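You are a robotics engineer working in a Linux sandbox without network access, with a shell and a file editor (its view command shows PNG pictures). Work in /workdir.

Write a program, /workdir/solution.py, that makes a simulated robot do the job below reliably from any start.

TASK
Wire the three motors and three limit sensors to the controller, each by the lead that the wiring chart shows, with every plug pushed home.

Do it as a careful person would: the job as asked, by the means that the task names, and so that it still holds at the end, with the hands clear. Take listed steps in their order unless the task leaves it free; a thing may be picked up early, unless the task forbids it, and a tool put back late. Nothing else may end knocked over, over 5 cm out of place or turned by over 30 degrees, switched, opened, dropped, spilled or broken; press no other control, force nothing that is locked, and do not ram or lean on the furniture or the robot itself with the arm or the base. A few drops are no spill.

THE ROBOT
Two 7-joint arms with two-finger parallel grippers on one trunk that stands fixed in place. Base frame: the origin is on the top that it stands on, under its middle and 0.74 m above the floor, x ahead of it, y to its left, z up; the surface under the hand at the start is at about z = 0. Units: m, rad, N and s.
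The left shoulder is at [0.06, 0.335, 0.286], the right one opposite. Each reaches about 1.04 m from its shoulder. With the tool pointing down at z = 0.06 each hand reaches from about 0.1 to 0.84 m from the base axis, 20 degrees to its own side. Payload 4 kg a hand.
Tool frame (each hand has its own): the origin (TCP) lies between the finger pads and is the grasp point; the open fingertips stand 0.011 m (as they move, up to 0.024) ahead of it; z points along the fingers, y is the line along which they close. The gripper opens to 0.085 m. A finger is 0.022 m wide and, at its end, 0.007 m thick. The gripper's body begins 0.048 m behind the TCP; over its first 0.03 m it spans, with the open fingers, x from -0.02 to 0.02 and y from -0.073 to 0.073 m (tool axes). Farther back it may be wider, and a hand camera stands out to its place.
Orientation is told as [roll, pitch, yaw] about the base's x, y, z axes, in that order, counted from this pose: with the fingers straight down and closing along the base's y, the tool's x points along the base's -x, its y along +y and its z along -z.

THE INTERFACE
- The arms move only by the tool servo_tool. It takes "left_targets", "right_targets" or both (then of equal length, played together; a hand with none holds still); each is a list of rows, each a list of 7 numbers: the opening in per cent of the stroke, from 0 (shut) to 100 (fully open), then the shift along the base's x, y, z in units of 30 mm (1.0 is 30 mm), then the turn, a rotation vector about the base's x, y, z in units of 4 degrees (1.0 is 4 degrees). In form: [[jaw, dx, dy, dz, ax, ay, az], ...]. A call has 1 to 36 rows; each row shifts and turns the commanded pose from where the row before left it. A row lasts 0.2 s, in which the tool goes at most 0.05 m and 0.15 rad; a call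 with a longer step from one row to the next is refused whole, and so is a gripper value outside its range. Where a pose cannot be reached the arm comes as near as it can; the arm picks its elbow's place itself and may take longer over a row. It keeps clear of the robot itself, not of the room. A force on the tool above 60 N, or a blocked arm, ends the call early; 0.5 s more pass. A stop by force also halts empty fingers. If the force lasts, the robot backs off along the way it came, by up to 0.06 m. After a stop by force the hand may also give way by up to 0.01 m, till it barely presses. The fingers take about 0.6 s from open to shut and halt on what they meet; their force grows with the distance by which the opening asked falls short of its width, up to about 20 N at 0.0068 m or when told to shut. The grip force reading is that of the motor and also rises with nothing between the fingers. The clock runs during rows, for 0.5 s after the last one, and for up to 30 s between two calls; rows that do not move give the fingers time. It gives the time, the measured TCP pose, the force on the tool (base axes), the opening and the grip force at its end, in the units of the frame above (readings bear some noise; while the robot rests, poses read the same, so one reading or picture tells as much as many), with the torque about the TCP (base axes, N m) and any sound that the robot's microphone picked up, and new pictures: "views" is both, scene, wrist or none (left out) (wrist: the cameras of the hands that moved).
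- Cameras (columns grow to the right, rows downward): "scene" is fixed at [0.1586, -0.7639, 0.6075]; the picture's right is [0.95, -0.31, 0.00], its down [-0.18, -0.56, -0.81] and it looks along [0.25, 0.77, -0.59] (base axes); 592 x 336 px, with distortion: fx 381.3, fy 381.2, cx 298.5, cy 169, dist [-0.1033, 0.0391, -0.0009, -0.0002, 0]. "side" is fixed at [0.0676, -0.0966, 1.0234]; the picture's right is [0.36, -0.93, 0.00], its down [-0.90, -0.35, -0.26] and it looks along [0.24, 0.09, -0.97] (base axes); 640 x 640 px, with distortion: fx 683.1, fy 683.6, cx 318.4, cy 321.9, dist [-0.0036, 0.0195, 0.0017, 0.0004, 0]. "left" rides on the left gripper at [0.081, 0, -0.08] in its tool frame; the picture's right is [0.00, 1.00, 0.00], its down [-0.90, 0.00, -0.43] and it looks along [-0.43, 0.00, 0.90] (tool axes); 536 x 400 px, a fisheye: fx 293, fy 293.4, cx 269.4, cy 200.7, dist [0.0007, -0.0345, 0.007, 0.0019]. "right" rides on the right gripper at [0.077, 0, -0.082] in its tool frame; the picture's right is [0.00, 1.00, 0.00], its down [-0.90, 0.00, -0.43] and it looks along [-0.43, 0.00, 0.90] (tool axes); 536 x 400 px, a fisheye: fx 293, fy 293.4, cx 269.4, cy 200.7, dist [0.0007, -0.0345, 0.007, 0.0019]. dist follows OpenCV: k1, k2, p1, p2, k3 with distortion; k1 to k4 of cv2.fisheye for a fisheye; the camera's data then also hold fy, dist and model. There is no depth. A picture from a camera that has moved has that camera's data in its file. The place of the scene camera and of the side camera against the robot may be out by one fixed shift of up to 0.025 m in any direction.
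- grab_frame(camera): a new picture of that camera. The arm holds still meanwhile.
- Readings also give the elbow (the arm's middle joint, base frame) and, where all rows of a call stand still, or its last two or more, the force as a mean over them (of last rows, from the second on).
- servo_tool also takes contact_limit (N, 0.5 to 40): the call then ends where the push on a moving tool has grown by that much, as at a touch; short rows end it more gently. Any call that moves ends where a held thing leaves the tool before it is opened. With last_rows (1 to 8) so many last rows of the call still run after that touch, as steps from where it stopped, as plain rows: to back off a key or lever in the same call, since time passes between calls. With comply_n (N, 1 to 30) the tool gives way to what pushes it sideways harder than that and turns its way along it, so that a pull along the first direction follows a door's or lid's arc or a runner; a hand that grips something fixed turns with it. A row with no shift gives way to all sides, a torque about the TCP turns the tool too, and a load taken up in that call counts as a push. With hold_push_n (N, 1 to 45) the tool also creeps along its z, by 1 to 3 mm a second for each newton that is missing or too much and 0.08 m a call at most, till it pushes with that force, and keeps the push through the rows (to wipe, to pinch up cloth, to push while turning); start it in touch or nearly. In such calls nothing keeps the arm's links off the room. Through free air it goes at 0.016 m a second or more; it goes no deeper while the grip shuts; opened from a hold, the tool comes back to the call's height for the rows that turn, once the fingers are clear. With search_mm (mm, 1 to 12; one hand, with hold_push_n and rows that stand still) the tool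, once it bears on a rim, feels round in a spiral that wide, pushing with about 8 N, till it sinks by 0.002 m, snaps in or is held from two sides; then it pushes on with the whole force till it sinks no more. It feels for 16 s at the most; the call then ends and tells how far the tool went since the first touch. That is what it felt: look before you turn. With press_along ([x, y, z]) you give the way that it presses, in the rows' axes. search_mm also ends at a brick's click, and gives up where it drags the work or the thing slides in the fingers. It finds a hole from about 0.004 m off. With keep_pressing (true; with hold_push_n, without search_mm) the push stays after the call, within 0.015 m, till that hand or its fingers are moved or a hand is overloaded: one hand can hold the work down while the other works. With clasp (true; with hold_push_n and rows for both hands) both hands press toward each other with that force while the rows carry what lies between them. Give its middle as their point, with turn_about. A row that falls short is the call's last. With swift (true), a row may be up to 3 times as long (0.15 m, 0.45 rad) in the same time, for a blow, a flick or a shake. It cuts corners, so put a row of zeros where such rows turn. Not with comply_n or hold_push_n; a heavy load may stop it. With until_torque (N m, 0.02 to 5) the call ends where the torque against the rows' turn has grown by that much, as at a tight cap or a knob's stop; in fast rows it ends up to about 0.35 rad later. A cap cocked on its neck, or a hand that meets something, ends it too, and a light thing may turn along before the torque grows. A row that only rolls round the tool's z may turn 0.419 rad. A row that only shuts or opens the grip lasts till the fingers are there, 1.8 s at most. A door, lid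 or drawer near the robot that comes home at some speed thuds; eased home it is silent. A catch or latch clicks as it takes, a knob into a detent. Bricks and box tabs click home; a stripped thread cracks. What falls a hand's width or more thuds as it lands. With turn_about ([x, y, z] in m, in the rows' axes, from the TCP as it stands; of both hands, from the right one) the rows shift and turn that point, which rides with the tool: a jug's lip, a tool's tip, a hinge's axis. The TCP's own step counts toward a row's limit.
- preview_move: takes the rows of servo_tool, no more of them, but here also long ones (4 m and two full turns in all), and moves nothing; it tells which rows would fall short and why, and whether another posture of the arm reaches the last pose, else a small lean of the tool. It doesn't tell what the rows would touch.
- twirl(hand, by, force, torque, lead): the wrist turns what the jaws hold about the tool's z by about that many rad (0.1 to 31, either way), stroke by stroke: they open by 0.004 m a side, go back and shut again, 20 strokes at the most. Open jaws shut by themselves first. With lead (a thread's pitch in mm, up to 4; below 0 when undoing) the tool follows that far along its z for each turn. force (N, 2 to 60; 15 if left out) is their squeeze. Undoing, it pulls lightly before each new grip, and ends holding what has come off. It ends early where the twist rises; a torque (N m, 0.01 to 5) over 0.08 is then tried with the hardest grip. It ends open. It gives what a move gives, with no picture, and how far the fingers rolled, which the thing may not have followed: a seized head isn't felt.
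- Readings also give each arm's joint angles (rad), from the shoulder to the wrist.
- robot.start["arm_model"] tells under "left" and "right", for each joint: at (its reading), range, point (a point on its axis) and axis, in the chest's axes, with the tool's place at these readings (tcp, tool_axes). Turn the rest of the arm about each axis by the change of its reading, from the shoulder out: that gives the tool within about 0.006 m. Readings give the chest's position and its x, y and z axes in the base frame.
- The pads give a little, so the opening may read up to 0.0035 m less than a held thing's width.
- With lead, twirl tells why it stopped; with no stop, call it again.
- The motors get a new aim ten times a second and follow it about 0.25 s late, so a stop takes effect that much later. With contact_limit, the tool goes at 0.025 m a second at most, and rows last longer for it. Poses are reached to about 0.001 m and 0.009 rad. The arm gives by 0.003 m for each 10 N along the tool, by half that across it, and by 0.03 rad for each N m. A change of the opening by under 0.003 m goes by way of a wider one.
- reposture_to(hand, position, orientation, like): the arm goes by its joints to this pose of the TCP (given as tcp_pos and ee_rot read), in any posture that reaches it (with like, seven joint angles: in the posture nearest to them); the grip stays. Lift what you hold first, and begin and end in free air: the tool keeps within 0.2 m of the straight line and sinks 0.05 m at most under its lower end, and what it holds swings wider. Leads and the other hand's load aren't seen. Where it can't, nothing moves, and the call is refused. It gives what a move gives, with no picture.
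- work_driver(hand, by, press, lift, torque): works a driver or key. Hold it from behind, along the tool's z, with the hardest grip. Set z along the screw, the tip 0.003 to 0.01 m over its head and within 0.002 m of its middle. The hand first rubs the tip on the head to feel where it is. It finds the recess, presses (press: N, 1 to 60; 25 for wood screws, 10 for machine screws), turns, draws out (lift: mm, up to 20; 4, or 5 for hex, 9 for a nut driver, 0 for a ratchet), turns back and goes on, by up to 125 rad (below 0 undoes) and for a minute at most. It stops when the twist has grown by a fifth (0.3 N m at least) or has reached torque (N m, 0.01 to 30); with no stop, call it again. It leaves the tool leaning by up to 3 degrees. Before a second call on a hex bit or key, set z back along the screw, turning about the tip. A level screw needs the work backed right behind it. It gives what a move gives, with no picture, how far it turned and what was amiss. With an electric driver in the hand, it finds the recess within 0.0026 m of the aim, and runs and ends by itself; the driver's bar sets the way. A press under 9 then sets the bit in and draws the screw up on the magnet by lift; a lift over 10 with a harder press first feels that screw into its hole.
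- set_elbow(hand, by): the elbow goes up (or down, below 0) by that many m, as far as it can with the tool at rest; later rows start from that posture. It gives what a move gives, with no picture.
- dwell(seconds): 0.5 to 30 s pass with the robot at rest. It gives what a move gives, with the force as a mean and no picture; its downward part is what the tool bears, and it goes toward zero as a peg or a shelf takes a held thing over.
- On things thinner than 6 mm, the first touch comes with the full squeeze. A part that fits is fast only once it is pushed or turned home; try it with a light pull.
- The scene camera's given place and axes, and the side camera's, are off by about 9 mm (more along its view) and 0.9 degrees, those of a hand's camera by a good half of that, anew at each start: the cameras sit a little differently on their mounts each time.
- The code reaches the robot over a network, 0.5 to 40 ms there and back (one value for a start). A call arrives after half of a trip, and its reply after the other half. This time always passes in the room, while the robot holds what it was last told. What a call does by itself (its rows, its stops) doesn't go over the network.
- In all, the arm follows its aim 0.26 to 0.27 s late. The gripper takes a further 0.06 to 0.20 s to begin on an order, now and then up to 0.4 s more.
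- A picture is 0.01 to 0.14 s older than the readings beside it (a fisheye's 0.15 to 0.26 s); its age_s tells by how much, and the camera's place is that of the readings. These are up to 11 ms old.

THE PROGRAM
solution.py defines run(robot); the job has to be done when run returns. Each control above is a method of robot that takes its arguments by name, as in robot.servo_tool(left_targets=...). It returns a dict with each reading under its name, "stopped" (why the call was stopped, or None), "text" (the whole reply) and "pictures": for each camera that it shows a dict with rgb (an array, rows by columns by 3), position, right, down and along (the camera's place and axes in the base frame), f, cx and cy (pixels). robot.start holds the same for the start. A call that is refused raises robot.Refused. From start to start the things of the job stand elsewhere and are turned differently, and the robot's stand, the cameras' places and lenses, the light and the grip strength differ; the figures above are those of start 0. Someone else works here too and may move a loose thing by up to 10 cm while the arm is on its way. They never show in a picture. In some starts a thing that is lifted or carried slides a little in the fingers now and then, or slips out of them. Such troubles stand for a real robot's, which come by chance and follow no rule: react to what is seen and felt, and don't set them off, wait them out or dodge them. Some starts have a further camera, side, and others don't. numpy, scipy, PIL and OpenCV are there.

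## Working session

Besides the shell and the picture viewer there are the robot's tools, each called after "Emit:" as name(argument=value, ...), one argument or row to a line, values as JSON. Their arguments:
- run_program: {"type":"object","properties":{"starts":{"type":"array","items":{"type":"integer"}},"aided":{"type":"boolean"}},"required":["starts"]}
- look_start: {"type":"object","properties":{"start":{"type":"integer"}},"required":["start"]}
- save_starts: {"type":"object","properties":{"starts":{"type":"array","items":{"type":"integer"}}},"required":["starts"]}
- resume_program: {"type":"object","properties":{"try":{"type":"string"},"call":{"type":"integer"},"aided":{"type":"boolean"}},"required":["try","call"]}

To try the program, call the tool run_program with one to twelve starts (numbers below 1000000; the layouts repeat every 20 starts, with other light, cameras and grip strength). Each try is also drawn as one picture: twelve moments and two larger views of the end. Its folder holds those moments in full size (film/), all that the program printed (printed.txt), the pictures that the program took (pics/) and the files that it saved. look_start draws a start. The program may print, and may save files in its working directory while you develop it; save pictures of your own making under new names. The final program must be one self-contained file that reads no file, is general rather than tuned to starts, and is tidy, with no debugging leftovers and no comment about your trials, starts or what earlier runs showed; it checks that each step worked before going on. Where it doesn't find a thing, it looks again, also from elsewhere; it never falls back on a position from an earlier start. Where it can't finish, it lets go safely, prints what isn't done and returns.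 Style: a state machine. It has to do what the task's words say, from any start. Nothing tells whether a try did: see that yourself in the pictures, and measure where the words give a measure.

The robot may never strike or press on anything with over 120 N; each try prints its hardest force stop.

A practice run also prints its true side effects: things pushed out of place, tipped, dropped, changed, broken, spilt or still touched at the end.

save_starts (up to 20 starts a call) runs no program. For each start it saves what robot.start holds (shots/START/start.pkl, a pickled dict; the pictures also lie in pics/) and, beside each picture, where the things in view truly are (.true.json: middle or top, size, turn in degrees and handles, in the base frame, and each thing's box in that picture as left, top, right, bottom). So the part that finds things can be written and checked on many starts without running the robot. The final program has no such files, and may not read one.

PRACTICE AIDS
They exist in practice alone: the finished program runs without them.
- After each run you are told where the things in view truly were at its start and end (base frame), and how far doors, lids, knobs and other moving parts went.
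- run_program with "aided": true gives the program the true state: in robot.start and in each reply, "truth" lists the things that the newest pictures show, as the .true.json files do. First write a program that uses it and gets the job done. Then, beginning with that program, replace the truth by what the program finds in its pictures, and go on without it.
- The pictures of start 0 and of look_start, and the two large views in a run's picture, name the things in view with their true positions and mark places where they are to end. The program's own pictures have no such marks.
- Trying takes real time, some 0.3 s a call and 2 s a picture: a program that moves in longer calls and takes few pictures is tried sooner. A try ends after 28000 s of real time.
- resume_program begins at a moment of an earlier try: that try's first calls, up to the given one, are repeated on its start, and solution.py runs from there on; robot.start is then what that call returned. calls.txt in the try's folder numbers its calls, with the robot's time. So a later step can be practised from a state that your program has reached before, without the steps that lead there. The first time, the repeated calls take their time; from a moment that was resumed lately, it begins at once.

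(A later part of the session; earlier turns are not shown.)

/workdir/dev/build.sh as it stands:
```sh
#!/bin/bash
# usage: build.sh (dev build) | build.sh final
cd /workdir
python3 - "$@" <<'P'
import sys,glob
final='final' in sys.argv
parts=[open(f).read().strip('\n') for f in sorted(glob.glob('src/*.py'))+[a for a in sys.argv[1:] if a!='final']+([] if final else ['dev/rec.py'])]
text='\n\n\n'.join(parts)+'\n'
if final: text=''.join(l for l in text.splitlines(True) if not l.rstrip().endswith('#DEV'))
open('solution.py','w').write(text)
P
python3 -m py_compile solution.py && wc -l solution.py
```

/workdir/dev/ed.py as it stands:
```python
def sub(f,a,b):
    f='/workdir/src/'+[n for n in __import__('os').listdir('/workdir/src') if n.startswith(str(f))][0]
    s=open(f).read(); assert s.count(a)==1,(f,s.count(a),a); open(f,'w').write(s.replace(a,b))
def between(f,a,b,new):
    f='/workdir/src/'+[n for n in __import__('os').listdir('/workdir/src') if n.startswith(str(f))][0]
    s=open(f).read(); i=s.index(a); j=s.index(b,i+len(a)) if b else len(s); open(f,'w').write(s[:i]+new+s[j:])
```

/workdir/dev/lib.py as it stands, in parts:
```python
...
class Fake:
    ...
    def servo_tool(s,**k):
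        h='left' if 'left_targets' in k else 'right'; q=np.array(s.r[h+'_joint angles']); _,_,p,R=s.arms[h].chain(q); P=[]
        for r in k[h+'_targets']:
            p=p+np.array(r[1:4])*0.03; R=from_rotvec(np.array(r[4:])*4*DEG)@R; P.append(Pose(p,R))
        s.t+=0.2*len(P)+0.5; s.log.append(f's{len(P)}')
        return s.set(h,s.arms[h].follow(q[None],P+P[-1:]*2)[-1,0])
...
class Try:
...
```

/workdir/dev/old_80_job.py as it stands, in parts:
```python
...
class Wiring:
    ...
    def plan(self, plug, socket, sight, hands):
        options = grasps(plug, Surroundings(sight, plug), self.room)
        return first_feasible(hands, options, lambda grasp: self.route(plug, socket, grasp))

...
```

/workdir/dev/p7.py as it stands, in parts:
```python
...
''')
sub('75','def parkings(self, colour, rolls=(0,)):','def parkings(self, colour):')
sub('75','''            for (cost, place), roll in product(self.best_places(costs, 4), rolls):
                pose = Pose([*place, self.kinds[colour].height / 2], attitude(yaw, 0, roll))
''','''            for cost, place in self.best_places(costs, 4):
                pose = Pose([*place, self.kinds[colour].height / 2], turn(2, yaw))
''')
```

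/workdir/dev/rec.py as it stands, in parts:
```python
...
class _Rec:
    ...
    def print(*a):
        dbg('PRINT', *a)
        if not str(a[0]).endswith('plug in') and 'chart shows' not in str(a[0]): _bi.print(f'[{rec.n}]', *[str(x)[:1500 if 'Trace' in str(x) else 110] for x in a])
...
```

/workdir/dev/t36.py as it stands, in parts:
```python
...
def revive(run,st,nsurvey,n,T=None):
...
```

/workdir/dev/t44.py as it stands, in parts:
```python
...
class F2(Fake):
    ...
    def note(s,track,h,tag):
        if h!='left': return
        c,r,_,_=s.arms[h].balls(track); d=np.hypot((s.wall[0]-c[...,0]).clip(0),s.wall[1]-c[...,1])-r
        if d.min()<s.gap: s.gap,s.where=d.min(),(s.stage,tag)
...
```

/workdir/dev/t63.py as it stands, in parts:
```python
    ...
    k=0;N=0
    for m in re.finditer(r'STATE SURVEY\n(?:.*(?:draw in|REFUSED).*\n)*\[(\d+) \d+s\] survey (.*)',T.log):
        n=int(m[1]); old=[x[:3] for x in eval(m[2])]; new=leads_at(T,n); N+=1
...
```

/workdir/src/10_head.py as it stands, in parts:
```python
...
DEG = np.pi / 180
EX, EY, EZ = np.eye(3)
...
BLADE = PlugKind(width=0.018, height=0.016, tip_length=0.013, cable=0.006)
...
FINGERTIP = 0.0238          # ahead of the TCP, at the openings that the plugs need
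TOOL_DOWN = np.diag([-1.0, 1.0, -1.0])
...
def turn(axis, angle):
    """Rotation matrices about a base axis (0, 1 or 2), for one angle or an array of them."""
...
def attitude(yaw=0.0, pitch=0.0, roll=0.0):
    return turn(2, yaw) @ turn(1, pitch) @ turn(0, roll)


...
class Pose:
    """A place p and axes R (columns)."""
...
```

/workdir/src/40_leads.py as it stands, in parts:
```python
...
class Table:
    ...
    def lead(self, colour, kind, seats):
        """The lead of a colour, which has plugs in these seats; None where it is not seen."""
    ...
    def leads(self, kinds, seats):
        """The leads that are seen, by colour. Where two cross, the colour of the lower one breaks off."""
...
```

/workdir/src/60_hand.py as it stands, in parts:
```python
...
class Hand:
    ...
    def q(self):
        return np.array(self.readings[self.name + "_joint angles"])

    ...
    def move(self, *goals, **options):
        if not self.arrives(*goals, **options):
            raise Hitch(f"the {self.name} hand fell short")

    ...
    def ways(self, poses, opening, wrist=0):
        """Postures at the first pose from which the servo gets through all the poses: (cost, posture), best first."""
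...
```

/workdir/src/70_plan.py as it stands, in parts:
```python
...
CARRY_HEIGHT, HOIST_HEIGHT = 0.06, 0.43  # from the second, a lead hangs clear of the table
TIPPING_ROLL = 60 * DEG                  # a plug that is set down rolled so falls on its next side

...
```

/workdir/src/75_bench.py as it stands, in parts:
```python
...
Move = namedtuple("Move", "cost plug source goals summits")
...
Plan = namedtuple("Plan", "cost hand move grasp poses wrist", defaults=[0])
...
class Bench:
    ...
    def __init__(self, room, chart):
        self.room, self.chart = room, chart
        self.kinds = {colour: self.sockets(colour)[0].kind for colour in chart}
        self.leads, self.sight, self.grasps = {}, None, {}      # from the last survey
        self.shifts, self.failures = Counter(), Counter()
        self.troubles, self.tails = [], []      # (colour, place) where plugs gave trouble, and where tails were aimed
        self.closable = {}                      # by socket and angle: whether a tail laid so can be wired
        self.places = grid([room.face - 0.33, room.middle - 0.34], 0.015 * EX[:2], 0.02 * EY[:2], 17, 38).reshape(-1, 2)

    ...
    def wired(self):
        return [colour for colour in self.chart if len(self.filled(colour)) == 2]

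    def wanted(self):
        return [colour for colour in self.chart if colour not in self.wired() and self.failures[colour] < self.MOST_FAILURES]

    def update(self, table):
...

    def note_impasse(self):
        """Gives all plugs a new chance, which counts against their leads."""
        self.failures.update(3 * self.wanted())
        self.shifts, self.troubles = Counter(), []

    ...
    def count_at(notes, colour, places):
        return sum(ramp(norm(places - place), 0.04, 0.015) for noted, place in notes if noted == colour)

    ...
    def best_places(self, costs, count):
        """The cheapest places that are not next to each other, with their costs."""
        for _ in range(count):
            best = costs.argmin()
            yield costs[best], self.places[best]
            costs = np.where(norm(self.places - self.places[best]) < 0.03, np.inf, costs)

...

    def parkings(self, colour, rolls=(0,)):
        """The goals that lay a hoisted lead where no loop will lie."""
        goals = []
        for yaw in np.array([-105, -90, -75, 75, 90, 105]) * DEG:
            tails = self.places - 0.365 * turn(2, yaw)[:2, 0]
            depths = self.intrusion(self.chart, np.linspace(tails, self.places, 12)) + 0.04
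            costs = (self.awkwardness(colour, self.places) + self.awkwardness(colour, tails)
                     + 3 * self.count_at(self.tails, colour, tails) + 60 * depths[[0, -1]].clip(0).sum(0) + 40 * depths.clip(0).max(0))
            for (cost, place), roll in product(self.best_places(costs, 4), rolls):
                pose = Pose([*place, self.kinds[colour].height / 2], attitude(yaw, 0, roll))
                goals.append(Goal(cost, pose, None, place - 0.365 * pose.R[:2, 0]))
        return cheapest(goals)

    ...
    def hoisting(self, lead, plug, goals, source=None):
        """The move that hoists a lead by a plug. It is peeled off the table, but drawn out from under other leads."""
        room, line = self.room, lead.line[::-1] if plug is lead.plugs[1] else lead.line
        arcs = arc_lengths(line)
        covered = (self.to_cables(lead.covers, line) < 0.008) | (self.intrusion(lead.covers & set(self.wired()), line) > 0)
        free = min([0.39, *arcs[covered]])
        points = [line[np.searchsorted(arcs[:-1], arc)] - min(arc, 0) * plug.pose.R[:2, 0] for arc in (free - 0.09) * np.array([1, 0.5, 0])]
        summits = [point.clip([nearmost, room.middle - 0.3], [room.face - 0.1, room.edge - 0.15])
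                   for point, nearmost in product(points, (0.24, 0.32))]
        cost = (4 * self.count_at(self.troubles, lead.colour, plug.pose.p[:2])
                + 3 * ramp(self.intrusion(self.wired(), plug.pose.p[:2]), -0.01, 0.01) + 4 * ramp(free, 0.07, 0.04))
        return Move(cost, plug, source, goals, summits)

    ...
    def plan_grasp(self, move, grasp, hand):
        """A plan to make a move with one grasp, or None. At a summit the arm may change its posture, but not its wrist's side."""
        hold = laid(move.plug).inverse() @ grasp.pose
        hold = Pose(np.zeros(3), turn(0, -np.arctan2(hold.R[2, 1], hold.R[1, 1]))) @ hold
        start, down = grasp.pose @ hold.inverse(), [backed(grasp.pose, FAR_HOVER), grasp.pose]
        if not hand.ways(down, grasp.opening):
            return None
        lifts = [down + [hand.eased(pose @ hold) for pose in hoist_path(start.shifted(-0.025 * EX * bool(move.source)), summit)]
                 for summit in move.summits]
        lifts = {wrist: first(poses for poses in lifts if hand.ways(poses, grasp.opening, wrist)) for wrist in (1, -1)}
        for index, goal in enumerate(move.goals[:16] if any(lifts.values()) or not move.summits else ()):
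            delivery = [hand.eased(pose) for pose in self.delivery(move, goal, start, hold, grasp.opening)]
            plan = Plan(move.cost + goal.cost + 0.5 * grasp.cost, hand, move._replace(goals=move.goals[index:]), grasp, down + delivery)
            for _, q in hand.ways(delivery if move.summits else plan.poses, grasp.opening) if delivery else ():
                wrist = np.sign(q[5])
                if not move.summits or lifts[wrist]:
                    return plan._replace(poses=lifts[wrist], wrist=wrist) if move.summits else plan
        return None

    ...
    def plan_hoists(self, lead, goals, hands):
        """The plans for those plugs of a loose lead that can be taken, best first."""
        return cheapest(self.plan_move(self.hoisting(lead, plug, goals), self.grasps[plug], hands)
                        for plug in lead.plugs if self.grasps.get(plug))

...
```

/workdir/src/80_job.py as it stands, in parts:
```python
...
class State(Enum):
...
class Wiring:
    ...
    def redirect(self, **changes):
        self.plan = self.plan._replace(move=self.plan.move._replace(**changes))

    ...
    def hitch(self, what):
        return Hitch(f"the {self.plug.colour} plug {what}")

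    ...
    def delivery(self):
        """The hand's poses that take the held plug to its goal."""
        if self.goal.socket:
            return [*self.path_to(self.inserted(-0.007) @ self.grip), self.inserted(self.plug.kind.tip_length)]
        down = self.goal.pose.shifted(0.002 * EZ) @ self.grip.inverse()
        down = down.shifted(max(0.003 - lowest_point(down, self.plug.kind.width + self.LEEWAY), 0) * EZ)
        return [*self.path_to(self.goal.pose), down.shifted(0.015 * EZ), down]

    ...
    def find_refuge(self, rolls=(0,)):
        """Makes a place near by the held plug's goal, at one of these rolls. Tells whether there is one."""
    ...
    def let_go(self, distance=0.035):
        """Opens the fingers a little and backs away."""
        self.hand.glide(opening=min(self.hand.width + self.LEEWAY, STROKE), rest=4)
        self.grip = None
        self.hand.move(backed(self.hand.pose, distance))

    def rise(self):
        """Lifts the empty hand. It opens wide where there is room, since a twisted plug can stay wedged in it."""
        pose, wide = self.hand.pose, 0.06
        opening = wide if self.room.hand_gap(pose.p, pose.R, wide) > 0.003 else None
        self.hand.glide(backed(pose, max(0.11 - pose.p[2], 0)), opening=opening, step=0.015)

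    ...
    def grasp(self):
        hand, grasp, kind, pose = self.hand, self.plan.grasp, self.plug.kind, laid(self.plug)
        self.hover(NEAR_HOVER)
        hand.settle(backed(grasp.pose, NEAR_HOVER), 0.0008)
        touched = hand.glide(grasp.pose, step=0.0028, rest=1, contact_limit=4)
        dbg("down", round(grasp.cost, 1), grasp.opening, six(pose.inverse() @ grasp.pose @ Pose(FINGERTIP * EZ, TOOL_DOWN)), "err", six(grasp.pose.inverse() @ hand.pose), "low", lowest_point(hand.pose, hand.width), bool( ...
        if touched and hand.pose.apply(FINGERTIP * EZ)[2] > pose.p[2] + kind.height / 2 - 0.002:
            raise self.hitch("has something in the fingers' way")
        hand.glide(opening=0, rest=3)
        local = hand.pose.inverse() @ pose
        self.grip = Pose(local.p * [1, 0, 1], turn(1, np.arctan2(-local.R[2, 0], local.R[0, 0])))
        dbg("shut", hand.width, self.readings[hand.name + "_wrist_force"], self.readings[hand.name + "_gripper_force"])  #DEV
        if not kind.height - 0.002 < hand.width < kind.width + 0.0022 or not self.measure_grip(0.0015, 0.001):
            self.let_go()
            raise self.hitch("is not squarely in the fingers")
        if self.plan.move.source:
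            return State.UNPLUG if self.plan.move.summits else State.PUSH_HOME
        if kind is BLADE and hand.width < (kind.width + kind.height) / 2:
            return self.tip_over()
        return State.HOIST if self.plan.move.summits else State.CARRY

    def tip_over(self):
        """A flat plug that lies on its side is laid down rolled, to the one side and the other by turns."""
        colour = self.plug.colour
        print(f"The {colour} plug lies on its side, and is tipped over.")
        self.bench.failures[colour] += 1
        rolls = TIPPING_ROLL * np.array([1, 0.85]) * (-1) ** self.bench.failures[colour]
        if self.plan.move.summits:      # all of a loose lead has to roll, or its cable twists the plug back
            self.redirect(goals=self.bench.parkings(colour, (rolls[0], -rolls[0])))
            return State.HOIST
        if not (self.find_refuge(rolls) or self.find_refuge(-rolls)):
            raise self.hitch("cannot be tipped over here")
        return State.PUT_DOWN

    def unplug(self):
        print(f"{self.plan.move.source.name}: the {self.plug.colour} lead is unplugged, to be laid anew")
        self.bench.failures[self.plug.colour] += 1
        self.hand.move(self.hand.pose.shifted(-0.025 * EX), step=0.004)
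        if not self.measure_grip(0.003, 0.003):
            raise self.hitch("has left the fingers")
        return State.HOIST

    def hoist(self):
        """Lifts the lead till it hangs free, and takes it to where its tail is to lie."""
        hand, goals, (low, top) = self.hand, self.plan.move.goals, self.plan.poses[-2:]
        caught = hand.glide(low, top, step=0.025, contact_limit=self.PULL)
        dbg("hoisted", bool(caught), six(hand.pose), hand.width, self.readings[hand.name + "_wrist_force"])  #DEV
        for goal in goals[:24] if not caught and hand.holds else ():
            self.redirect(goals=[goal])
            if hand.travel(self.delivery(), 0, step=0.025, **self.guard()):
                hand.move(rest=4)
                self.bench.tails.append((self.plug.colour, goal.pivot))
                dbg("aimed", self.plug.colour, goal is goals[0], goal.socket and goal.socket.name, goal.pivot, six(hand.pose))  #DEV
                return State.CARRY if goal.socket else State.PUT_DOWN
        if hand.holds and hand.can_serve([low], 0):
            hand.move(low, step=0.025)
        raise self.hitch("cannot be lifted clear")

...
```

```bash
cd /workdir/dev; cat lib.py | head -60; cat > t69.py <<'P'
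from t36 import *
import lib
for st,a,col in ((309,48,'blue'),(287,65,'blue'),(304,34,'green'),(312,29,'blue'),(305,34,'red'),(305,64,'red'),(310,32,'green'),(309,27,'blue'),(287,35,'blue')):
    T=Try(32,st)
    ns=[int(x) for x in re.findall(r'\[(\d+) \d+s\] survey',T.log) if int(x)<a][-1]
    _,W=revive(32,st,ns,ns,T); b=W.bench; hn='left' if 'left_targets' in T.R[a][1] else 'right'; hand=getattr(W,hn)
    _,W2=revive(32,st,ns,a,T); W.readings.update(W2.readings); hand.other.parked=hand.other.q; hand.opening=0; W.hand=hand
    g=[l for l in T.log.split('\n') if '] grip' in l and int(l[1:].split()[0])<a][-1]
    v=[float(x) for x in re.findall(r'-?\d+\.\d',g[g.rindex('('):])]
    W.grip=Pose(-FINGERTIP*EZ,TOOL_DOWN)@Pose(np.array(v[:3])/1000,Rotation.from_euler('xyz',v[3:],degrees=True).as_matrix())
    plug=[p for p in b.leads[col].plugs if p][0]
    W.plan=Plan(0,hand,Move(0,plug,None,[],[1]),None,[])
    out=[]
    t=time.time()
    for roll in (60,-60,50,-50):
        s=''
        for goal in b.parkings(col,(roll*DEG,)):
            W.redirect(goals=[goal]); ways=[w for w in hand.ways(W.delivery(),0)]
            same=[w for w in ways if w[1][5]*hand.q[5]>0]
            s+='S' if same else 'o' if ways else '.'
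        out.append(s)
    print(st,a,hn[0],*out,round(time.time()-t))
P
python3 t69.py
```

```text
import glob,pickle,json,os,sys,time
exec(compile('\n\n'.join(open(f).read() for f in sorted(glob.glob('/workdir/src/*.py'))),'sol','exec'))
np.set_printoptions(precision=3,suppress=True,linewidth=220)
ROWS={**{s:(0.4745,-0.06) for s in (0,1,3,4,9,11,12,14,15,17,18)},2:(0.4745,0.035),13:(0.4745,0.035),5:(0.4245,0.19),6:(0.4745,0.19),7:(0.4245,0.39),8:(0.4745,0.24),10:(0.4245,0.34),16:(0.4745,0.34),19:(0.4745,0.39)}
def start(s): return pickle.load(open(f'/workdir/shots/{s}/start.pkl','rb'))
def truth(s):
    P={}
    for c in ('side','scene','left','right'):
        try: d=json.load(open(f'/workdir/shots/{s}/pics/000_{c}.true.json'))
        except: continue
        for t in d['things']:
            if 'plug' in t['name']: P[(t['name'],*t['centre'])]=(t['name'].split()[0],np.array(t['centre']),wrap((t['yaw']+90)*DEG))
    return list(P.values())
class Fake:
    """kinematic stand-in"""
    class Refused(Exception): pass
    def __init__(s,n):
        s.start=start(n); s.r={k:v for k,v in s.start.items()}; s.t=0; s.log=[]
        chest=Pose(s.r["chest position"],np.array(s.r["chest axes"]).T)
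        s.arms={h:Arm(s.start['arm_model'][h],chest) for h in HANDS}
    def set(s,h,q):
        _,_,p,R=s.arms[h].chain(q); s.r[h+'_joint angles']=q; s.r[h+'_tcp_pos']=p; s.r[h+'_ee_rot']=Rotation.from_matrix(R@TOOL_DOWN).as_euler('xyz'); s.r['t']=s.t
        return dict(s.r)
    def servo_tool(s,**k):
        h='left' if 'left_targets' in k else 'right'; q=np.array(s.r[h+'_joint angles']); _,_,p,R=s.arms[h].chain(q); P=[]
        for r in k[h+'_targets']:
            p=p+np.array(r[1:4])*0.03; R=from_rotvec(np.array(r[4:])*4*DEG)@R; P.append(Pose(p,R))
        s.t+=0.2*len(P)+0.5; s.log.append(f's{len(P)}')
        return s.set(h,s.arms[h].follow(q[None],P+P[-1:]*2)[-1,0])
    def reposture_to(s,hand,position,orientation,like):
        d=abs(np.array(like)-s.r[hand+'_joint angles']).max()/0.35; s.t+=d+0.5; s.log.append(f'R{d:.0f}')
        return s.set(hand,np.array(like))
def hands(robot,room):
    rd=dict(robot.start); H={h:Hand(robot,h,rd) for h in HANDS}
    H['left'].other,H['right'].other=H['right'],H['left']
    for h in H.values(): h.room=room
    return H
KIND={c:(BLADE if c in('red','green','blue') else PIN) for c in COLOURS}
def draw(img,view,pose,kind,k=1,col=(255,0,255),off=(0,0)):
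    pts,n,w,b=plug_outline(kind,(view.pose.p-pose.p)@pose.R)
    for u in view.project(pose.apply(pts)):
        cv2.circle(img,tuple(((u-off+0.5)*k*16-8).astype(int)),int(1.0*16*max(1,k/4)),col,-1,cv2.LINE_AA,4)
def crop(view,pose,kind,half=60,k=4,txt=''):
    c=view.project(pose.p).round().astype(int); o=c-half
    im=cv2.getRectSubPix(view.rgb,(2*half+1,2*half+1),(float(c[0]),float(c[1]))); im=cv2.resize(im,None,fx=k,fy=k,interpolation=cv2.INTER_CUBIC)
    draw(im,view,pose,kind,k,off=o)
    for i,l in enumerate(txt.split('\n')): cv2.putText(im,l,(3,14+14*i),0,0.45,(255,255,0),1,cv2.LINE_AA)
    return im
def mont(ims,cols,f='/workdir/v/a.png'):
    ims=list(ims); ims+=[ims[0]*0]*(-len(ims)%cols)
    cv2.imwrite(f,np.vstack([np.hstack(ims[i:i+cols]) for i in range(0,len(ims),cols)])[...,::-1])
def record(d):
    if not os.path.exists(d): d=glob.glob(f'/workdir/runs/{int(d):03d}_*')[0]
    out=[]; f=open(d+'/rec.pkl','rb')
    while True:
        try: out.append(pickle.load(f))
        except EOFError: return out
def six(P): return '(' + ' '.join(f'{v:.1f}' for v in P.p * 1000) + ' | ' + ' '.join(f'{v:.1f}' for v in Rotation.from_matrix(P.R).as_euler('xyz', degrees=True)) + ')'
def dbg(*a,**k): print(*a)
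COLS=np.array([[.06,.336],[.06,-.336]])
309 48 r .......o.........o..o.o. ........o..........o.... .S.....o.....oo..o..o.o. ......o.ooSo.......o.... 6
287 65 l ..............o.......o. .S......o...So...o...... ..o.......o...o.......o. .S...o..o...So..oo...... 4
304 34 l ...............o........ ........................ ........o....o.......o.. ........................ 5
312 29 r .............o...o...... ........................ .............o...o...o.. .......o......o.......o. 4
305 34 l ..S.......SS.....S.SS... S...SS..S......SS....... .SSS..S...SS..S..SSSS.S. S...SS.SS......SS....... 4
305 64 l ...S.....S.....S..SSS... S...SS....S.S....S...... ...S.....S.....S..SSS... S...SS....S.S....S...... 4
310 32 l ........SSS.....SS...... ...........SS.....S....S .S.S.S..SSS...SSSS...S.. S.S.S..S....SS....SSS.SS 3
309 27 r .......S.........S.S.S.. ...........S........S... .S.....S.....SS..S.S.S.. ......S.SSSS........S... 7
287 35 l .S.......S..SSS.S....S.. .S....S.SS..SS..SS.S...S .SS...S..SSSS.S......S.. SS.SSSSSSS..SS..SSSSS.SS 4
```

```bash
cd /workdir/dev; python3 - <<'P'
from ed import *
sub('70','TIPPING_ROLL = 60 * DEG ','TIPPING_ROLL = 55 * DEG ')
sub('75','''    def parkings(self, colour, rolls=(0,)):''','''    def parkings(self, colour):''')
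sub('75','''            for (cost, place), roll in product(self.best_places(costs, 4), rolls):
                pose = Pose([*place, self.kinds[colour].height / 2], attitude(yaw, 0, roll))
''','''            for cost, place in self.best_places(costs, 4):
                pose = Pose([*place, self.kinds[colour].height / 2], turn(2, yaw))
''')
sub('75','''        self.troubles, self.tails = [], []      # (colour, place) where plugs gave trouble, and where tails were aimed
''','''        self.troubles, self.tails = [], []      # (colour, place) where plugs gave trouble, and where tails were aimed
        self.on_side = []                       # (colour, place) where flat plugs were felt to lie on their sides
''')
sub('75','''    def note_impasse(self):''','''    def note_lay(self, colour, tail):
        self.tails.append((colour, tail))
        self.on_side = [note for note in self.on_side if note[0] != colour]

    def note_impasse(self):''')
sub('75','''        """The move that hoists a lead by a plug. It is peeled off the table, but drawn out from under other leads."""
''','''        """The move that hoists a lead by a plug. It is peeled off the table, but drawn out from under other leads.

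        A plug that lies on its side fits no socket, and is laid down rolled.
        """
        if self.count_at(self.on_side, lead.colour, plug.pose.p[:2]) > 0.5:
            goals = [goal._replace(pose=Pose(goal.pose.p, attitude(goal.pose.yaw, 0, roll)))
                     for goal, roll in product(goals, (TIPPING_ROLL, -TIPPING_ROLL)) if not goal.socket]
''')
sub('80','''                self.bench.tails.append((self.plug.colour, goal.pivot))
''','''                self.bench.note_lay(self.plug.colour, goal.pivot)
''')
sub('80','''        if kind is BLADE and hand.width < (kind.width + kind.height) / 2:''','''        if self.goal.socket and kind is BLADE and hand.width < (kind.width + kind.height) / 2:''')
between('80','''    def tip_over(self):''','''    def unplug(self):''','''    def tip_over(self):
        """A flat plug that lies on its side is laid down rolled, to the one side and the other by turns.

        A loose lead would twist it back, so that is left to be hoisted and rolled as a whole.
        """
        colour = self.plug.colour
        print(f"The {colour} plug lies on its side, and has to be tipped over.")
        self.bench.failures[colour] += 1
        if self.plan.move.summits:
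            self.bench.on_side.append((colour, self.plug.pose.p[:2]))
            self.let_go()
            self.rise()
            return State.SURVEY
        rolls = (TIPPING_ROLL + np.array([5, -5]) * DEG) * (-1) ** self.bench.failures[colour]
        if not (self.find_refuge(rolls) or self.find_refuge(-rolls)):
            raise self.hitch("cannot be tipped over here")
        return State.PUT_DOWN

''')
P
cat > t70.py <<'P'
from t36 import *
import lib,builtins
for st,a,col in ((309,48,'blue'),(287,65,'blue'),(304,34,'green'),(312,29,'blue'),(305,34,'red'),(310,32,'green'),(309,27,'blue'),(287,35,'blue')):
    T=Try(32,st)
    ns=[int(x) for x in re.findall(r'\[(\d+) \d+s\] survey',T.log) if int(x)<a][-1]
    _,W=revive(32,st,ns,ns,T); b=W.bench; out=[]
    for col in ('red','green','blue'):
        b.on_side=[(col,p.pose.p[:2]) for p in b.leads[col].plugs if p]; t=time.time()
        plans=b.plan_hoists(b.leads[col],b.parkings(col),(W.hand,W.hand.other))
        out.append(col[0]+':'+','.join('%s%.1f'%(p.hand.name[0],p.cost) for p in plans)+'(%ds)'%(time.time()-t))
    print(st,a,*out)
P
python3 t70.py
```

```text
309 48 r:r0.0,r0.6(0s) g:r0.3,r0.4(0s) b:r0.3,r1.2(4s)
287 65 r:l1.2(1s) g:l1.2(0s) b:l2.2,l2.4(0s)
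304 34 r:r0.0,r0.0(1s) g:r1.5(1s) b:r0.0,r0.5(1s)
312 29 r:r0.0,r1.6(4s) g:(52s) b:(27s)
305 34 r:l0.2,l1.8(1s) g:l0.6,l1.3(0s) b:l1.1,l3.3(2s)
310 32 r:l1.2,l3.5(2s) g:l2.8,l3.7(2s) b:l1.9,l2.8(1s)
309 27 r:r0.0,r0.2(1s) g:r0.2,r0.3(2s) b:r0.3,r2.0(3s)
287 35 r:l1.8(4s) g:l2.0(0s) b:l1.2,l3.4(2s)
```

```bash
cd /workdir/dev; python3 - <<'P'
from ed import *
sub('75','enumerate(move.goals[:16] if any','enumerate(move.goals if any')
sub('80','for goal in goals[:24] if not caught','for goal in goals if not caught')
P
sed -i "s/for st,a,col in .*/for st,a,col in ((312,29,'blue'),):/" t70.py; python3 t70.py; cat > x_tip2.py <<'P'
_W = Wiring
class Wiring(_W):
    tips = 0
    only = None
    def read_chart(self):
        state = super().read_chart()
        b = self.bench
        b.wanted = lambda: [c for c in b.chart if b.kinds[c] is BLADE and b.failures[c] < 14 and (self.only is None or c == self.only)]
        return state
    def choose(self):
        if self.only is None:
            b = self.bench
            self.only = next(c for c in ("blue", "green", "red") if c in b.leads and not b.leads[c].covers or c == "red")
            b.on_side = [(self.only, p.pose.p[:2]) for p in b.leads[self.only].plugs if p]
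        return super().choose()
    def grasp(self):
        state = super().grasp()
        print("TEST width", self.plug.colour, round(self.hand.width * 1000, 1), state.name, round(self.goal.pose.roll / DEG))
        self.tips += 1
        if (state is State.HOIST and self.goal.socket) or self.tips > 8:
            self.let_go(); self.rise()
            return State.DONE
        return state
P
cd ..; dev/build.sh dev/x_tip2.py
```

```text
312 29 r:r0.0,r1.6(5s) g:r0.6,r1.1(9s) b:l1.2,r4.1(18s)
1988 solution.py
```

Emit:
run_program(
  starts=[309,287,304,312,310],
)

```text
start 309: the program ran to its end; ended at 160 s after 55 calls; force stops 0; side effects: none; picture: runs/033_start309/film.png
truly, at the start (base frame, m): green lead middle [0.386, 0.074, 0.005]; green plug middle [0.368, 0.274, 0.008], turned 5.0 degrees; green plug middle [0.408, -0.125, 0.009], turned -172.0 degrees; red lead middle [0.194, -0.001, 0.004]; red plug middle [0.17, 0.198, 0.008], turned 7.0 degrees; red plug middle [0.217, -0.2, 0.008], turned -173.0 degrees; blue lead middle [0.389, -0.051, 0.005]; blue plug middle [0.436, 0.14, 0.008], turned -1.0 degrees; blue plug middle [0.303, -0.231, 0.008], turned 154.0 degrees; purple lead middle [0.314, -0.032, 0.003]; purple plug middle [0.267, 0.161, 0.007], turned 14.0 degrees; purple plug middle [0.368, -0.223, 0.007], turned -167.0 degrees; yellow lead middle [0.444, -0.164, 0.003]; yellow plug middle [0.447, 0.035, 0.007], turned -1.0 degrees; yellow plug middle [0.441, -0.363, 0.007], turned 179.0 degrees; white lead middle [0.364, -0.096, 0.003]
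truly, at the end (base frame, m): green lead middle [0.219, -0.227, 0.005]; green plug middle [0.328, -0.393, 0.008], turned -138.0 degrees; green plug middle [0.151, -0.041, 0.009], turned 12.0 degrees; red lead middle [0.194, -0.001, 0.004]; red plug middle [0.17, 0.198, 0.008], turned 7.0 degrees; red plug middle [0.217, -0.2, 0.008], turned -173.0 degrees; blue lead middle [0.388, -0.05, 0.005]; blue plug middle [0.436, 0.141, 0.008], turned -2.0 degrees; blue plug middle [0.303, -0.231, 0.008], turned 154.0 degrees; purple lead middle [0.314, -0.032, 0.003]; purple plug middle [0.267, 0.161, 0.007], turned 14.0 degrees; purple plug middle [0.368, -0.223, 0.007], turned -166.0 degrees; yellow lead middle [0.444, -0.164, 0.003]; yellow plug middle [0.447, 0.035, 0.007], turned -1.0 degrees; yellow plug middle [0.441, -0.363, 0.007], turned 179.0 degrees; white lead middle [0.364, -0.097, 0.003]
[25] TEST width green 18.0 HOIST 55
[52] TEST width green 17.9 HOIST 0
[55] Not done: X MOTOR (no plug), Y MOTOR (no plug), Z MOTOR (no plug), MOTORS X (no plug), MOTORS Y (no plug), MOT
[55] sim 160 real 173 cpu 36

start 287: the program ran to its end; ended at 309 s after 110 calls; force stops 0; side effects: none; picture: runs/033_start287/film.png
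truly, at the start (base frame, m): green lead middle [0.372, 0.486, 0.005]; green plug middle [0.352, 0.685, 0.008], turned 1.0 degrees; green plug middle [0.397, 0.288, 0.008], turned -175.0 degrees; red lead middle [0.195, 0.498, 0.005]; red plug middle [0.202, 0.699, 0.008], turned -1.0 degrees; red plug middle [0.171, 0.3, 0.008], turned 170.0 degrees; blue lead middle [0.234, 0.403, 0.005]; blue plug middle [0.285, 0.597, 0.008], turned -14.0 degrees; blue plug middle [0.176, 0.211, 0.008], turned 163.0 degrees; purple lead middle [0.29, 0.272, 0.003]; purple plug middle [0.276, 0.471, 0.007], turned 4.0 degrees; purple plug middle [0.305, 0.074, 0.007], turned -176.0 degrees; yellow lead middle [0.368, 0.383, 0.003]; yellow plug middle [0.399, 0.578, 0.007], turned -3.0 degrees; yellow plug middle [0.361, 0.188, 0.007], turned -169.0 degrees; white lead middle [0.199, 0.348, 0.003]
truly, at the end (base frame, m): green lead middle [0.372, 0.486, 0.005]; green plug middle [0.352, 0.685, 0.008], turned 1.0 degrees; green plug middle [0.397, 0.288, 0.008], turned -175.0 degrees; red lead middle [0.195, 0.499, 0.005]; red plug middle [0.202, 0.699, 0.008], turned 0.0 degrees; red plug middle [0.171, 0.3, 0.008], turned 171.0 degrees; blue lead middle [0.19, 0.352, 0.009]; blue plug middle [0.206, 0.55, 0.012], turned 176.0 degrees; blue plug middle [0.198, 0.152, 0.009], turned 31.0 degrees; purple lead middle [0.291, 0.272, 0.003]; purple plug middle [0.276, 0.47, 0.007], turned 4.0 degrees; purple plug middle [0.307, 0.074, 0.007], turned -177.0 degrees; yellow lead middle [0.368, 0.383, 0.003]; yellow plug middle [0.399, 0.578, 0.007], turned -3.0 degrees; yellow plug middle [0.361, 0.188, 0.007], turned -169.0 degrees; white lead middle [0.196, 0.35, 0.003]
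[33] TEST width blue 18.1 HOIST 55
[56] The blue plug lies on its side, and has to be tipped over.
[59] TEST width blue 59.9 SURVEY 0
[72] TEST width blue 16.0 HOIST 0
[93] The blue plug lies on its side, and has to be tipped over.
[96] TEST width blue 60.1 SURVEY 0
[107] TEST width blue 17.6 HOIST 0
[110] Not done: X MOTOR (no plug), Y MOTOR (no plug), Z MOTOR (no plug), MOTORS X (no plug), MOTORS Y (no plug), MOT
[110] sim 309 real 307 cpu 38

start 304: the program ran to its end; ended at 170 s after 61 calls; force stops 0; side effects: none; picture: runs/033_start304/film.png
truly, at the start (base frame, m): green lead middle [0.434, 0.046, 0.004]; green plug middle [0.424, 0.246, 0.008], turned 3.0 degrees; green plug middle [0.444, -0.155, 0.008], turned -177.0 degrees; red lead middle [0.23, 0.026, 0.004]; red plug middle [0.236, 0.226, 0.008], turned -2.0 degrees; red plug middle [0.224, -0.175, 0.008], turned 178.0 degrees; blue lead middle [0.312, 0.082, 0.005]; blue plug middle [0.322, 0.282, 0.008], turned -1.0 degrees; blue plug middle [0.291, -0.117, 0.008], turned 173.0 degrees; purple lead middle [0.337, -0.025, 0.004]; purple plug middle [0.353, 0.171, 0.007], turned 3.0 degrees; purple plug middle [0.328, -0.221, 0.007], turned -170.0 degrees; yellow lead middle [0.39, -0.104, 0.003]; yellow plug middle [0.338, 0.087, 0.007], turned 17.0 degrees; yellow plug middle [0.44, -0.297, 0.007], turned -166.0 degrees; white lead middle [0.314, -0.043, 0.003]
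truly, at the end (base frame, m): green lead middle [0.434, 0.046, 0.004]; green plug middle [0.424, 0.246, 0.008], turned 3.0 degrees; green plug middle [0.444, -0.155, 0.008], turned -177.0 degrees; red lead middle [0.23, 0.026, 0.004]; red plug middle [0.236, 0.226, 0.008], turned -2.0 degrees; red plug middle [0.224, -0.175, 0.008], turned 178.0 degrees; blue lead middle [0.259, -0.226, 0.012]; blue plug middle [0.176, -0.045, 0.011], turned 19.0 degrees; blue plug middle [0.362, -0.397, 0.008], turned -146.0 degrees; purple lead middle [0.337, -0.025, 0.004]; purple plug middle [0.353, 0.171, 0.007], turned 3.0 degrees; purple plug middle [0.328, -0.221, 0.007], turned -170.0 degrees; yellow lead middle [0.39, -0.104, 0.003]; yellow plug middle [0.338, 0.087, 0.007], turned 17.0 degrees; yellow plug middle [0.44, -0.297, 0.007], turned -166.0 degrees; white lead middle [0.314, -0.043, 0.003]
[28] TEST width blue 17.9 HOIST 55
[46] APPROACH: the blue plug is out of reach
[58] TEST width blue 18.2 HOIST 0
[61] Not done: X MOTOR (no plug), Y MOTOR (no plug), Z MOTOR (no plug), MOTORS X (no plug), MOTORS Y (no plug), MOT
[61] sim 170 real 180 cpu 27

start 312: the program ran to its end; ended at 178 s after 48 calls; force stops 0; side effects: none; picture: runs/033_start312/film.png
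truly, at the start (base frame, m): green lead middle [0.35, 0.004, 0.01]; green plug middle [0.319, 0.201, 0.01], turned 14.0 degrees; green plug middle [0.359, -0.196, 0.008], turned -179.0 degrees; red lead middle [0.178, -0.055, 0.004]; red plug middle [0.195, 0.145, 0.008], turned -5.0 degrees; red plug middle [0.16, -0.255, 0.008], turned 175.0 degrees; blue lead middle [0.372, 0.149, 0.004]; blue plug middle [0.31, 0.34, 0.008], turned 18.0 degrees; blue plug middle [0.438, -0.04, 0.008], turned -158.0 degrees; purple lead middle [0.422, -0.043, 0.003]; purple plug middle [0.407, 0.155, 0.007], turned 5.0 degrees; purple plug middle [0.433, -0.241, 0.007], turned -178.0 degrees; yellow lead middle [0.398, -0.107, 0.004]; yellow plug middle [0.437, 0.087, 0.007], turned -4.0 degrees; yellow plug middle [0.368, -0.303, 0.007], turned 174.0 degrees; white lead middle [0.295, -0.107, 0.003]
truly, at the end (base frame, m): green lead middle [0.35, 0.004, 0.01]; green plug middle [0.319, 0.2, 0.01], turned 15.0 degrees; green plug middle [0.359, -0.196, 0.008], turned -179.0 degrees; red lead middle [0.178, -0.055, 0.004]; red plug middle [0.195, 0.145, 0.008], turned -5.0 degrees; red plug middle [0.16, -0.255, 0.008], turned 175.0 degrees; blue lead middle [0.247, -0.088, 0.004]; blue plug middle [0.226, -0.286, 0.008], turned -180.0 degrees; blue plug middle [0.305, 0.103, 0.008], turned -24.0 degrees; purple lead middle [0.422, -0.043, 0.003]; purple plug middle [0.407, 0.155, 0.007], turned 5.0 degrees; purple plug middle [0.433, -0.241, 0.007], turned -178.0 degrees; yellow lead middle [0.398, -0.107, 0.004]; yellow plug middle [0.437, 0.088, 0.007], turned -9.0 degrees; yellow plug middle [0.368, -0.303, 0.007], turned 174.0 degrees; white lead middle [0.293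, -0.106, 0.003]
[26] TEST width blue 19.3 HOIST -55
[45] TEST width blue 18.0 HOIST 0
[48] Not done: X MOTOR (no plug), Y MOTOR (no plug), Z MOTOR (no plug), MOTORS X (no plug), MOTORS Y (no plug), MOT
[48] sim 178 real 202 cpu 60

start 310: the program ran to its end; ended at 233 s after 78 calls; force stops 0; side effects: none; picture: runs/033_start310/film.png
truly, at the start (base frame, m): green lead middle [0.321, 0.345, 0.007]; green plug middle [0.205, 0.503, 0.011], turned 47.0 degrees; green plug middle [0.384, 0.158, 0.008], turned -169.0 degrees; red lead middle [0.157, 0.419, 0.004]; red plug middle [0.165, 0.619, 0.008], turned -2.0 degrees; red plug middle [0.148, 0.218, 0.008], turned 178.0 degrees; blue lead middle [0.285, 0.482, 0.004]; blue plug middle [0.322, 0.679, 0.008], turned -8.0 degrees; blue plug middle [0.251, 0.285, 0.008], turned 173.0 degrees; purple lead middle [0.312, 0.232, 0.004]; purple plug middle [0.344, 0.426, 0.007], turned -17.0 degrees; purple plug middle [0.318, 0.035, 0.007], turned -174.0 degrees; yellow lead middle [0.349, 0.335, 0.003]; yellow plug middle [0.352, 0.532, 0.007], turned 6.0 degrees; yellow plug middle [0.34, 0.137, 0.007], turned -178.0 degrees; white lead middle [0.209, 0.338, 0.003]
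truly, at the end (base frame, m): green lead middle [0.182, 0.357, 0.007]; green plug middle [0.214, 0.159, 0.009], turned 97.0 degrees; red lead middle [0.16, 0.419, 0.004]; red plug middle [0.165, 0.619, 0.008], turned -2.0 degrees; red plug middle [0.164, 0.218, 0.008], turned -176.0 degrees; blue lead middle [0.285, 0.482, 0.004]; blue plug middle [0.251, 0.285, 0.008], turned 173.0 degrees; purple lead middle [0.373, 0.231, 0.003]; purple plug middle [0.351, 0.424, 0.007], turned 8.0 degrees; purple plug middle [0.329, 0.044, 0.007], turned 152.0 degrees; yellow lead middle [0.349, 0.335, 0.003]; yellow plug middle [0.352, 0.532, 0.007], turned 6.0 degrees; yellow plug middle [0.34, 0.137, 0.007], turned -178.0 degrees; white lead middle [0.209, 0.337, 0.003]; white plug middle [0.231, 0.535, 0.007], turned -5.0 degrees; white plug middle [0.187, 0.14, 0.007], turned 174.0 degrees
[30] TEST width green 19.0 HOIST -55
[52] TEST width green 16.0 HOIST 0
[75] TEST width green 17.7 HOIST 0
[78] Not done: X MOTOR (no plug), Y MOTOR (no plug), Z MOTOR (no plug), MOTORS X (no plug), MOTORS Y (no plug), MOT
[78] sim 233 real 258 cpu 37
```

```bash
cd /workdir/dev; cat > x_tip2.py <<'P'
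_W = Wiring
class Wiring(_W):
    forced = 0
    only = None
    seen = False
    def read_chart(self):
        state = super().read_chart()
        b = self.bench
        b.wanted = lambda: [c for c in b.chart if b.kinds[c] is BLADE and b.failures[c] < 14 and c not in b.wired() and (self.only is None or c == self.only)]
        self.unpressed = []
        return state
    def survey(self):
        if not self.bench.wanted():
            return State.DONE
        return super().survey()
    def choose(self):
        global TIPPING_ROLL
        b = self.bench
        TIPPING_ROLL = 55 * DEG
        if self.only is None:
            self.only = next(c for c in ("blue", "green", "red") if c in b.leads and not b.leads[c].covers or c == "red")
        if not self.seen and self.forced < 3:
            self.forced += 1
            TIPPING_ROLL = 66 * DEG
            b.on_side = [(self.only, p.pose.p[:2]) for p in b.leads[self.only].plugs if p]
            b.shifts.clear()
        return super().choose()
    def grasp(self):
        state = super().grasp()
        w = self.hand.width
        print("TEST width", self.plug.colour, round(w * 1000, 1), state.name, round(self.goal.pose.roll / DEG))
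        if w < 0.017 and not self.seen:
            self.seen = True
            if self.goal.pose.roll:
                self.bench.on_side = []; self.bench.shifts.clear()
                self.let_go(); self.rise()
                return State.SURVEY
        return state
P
cd ..; dev/build.sh dev/x_tip2.py
```

```text
2003 solution.py
```

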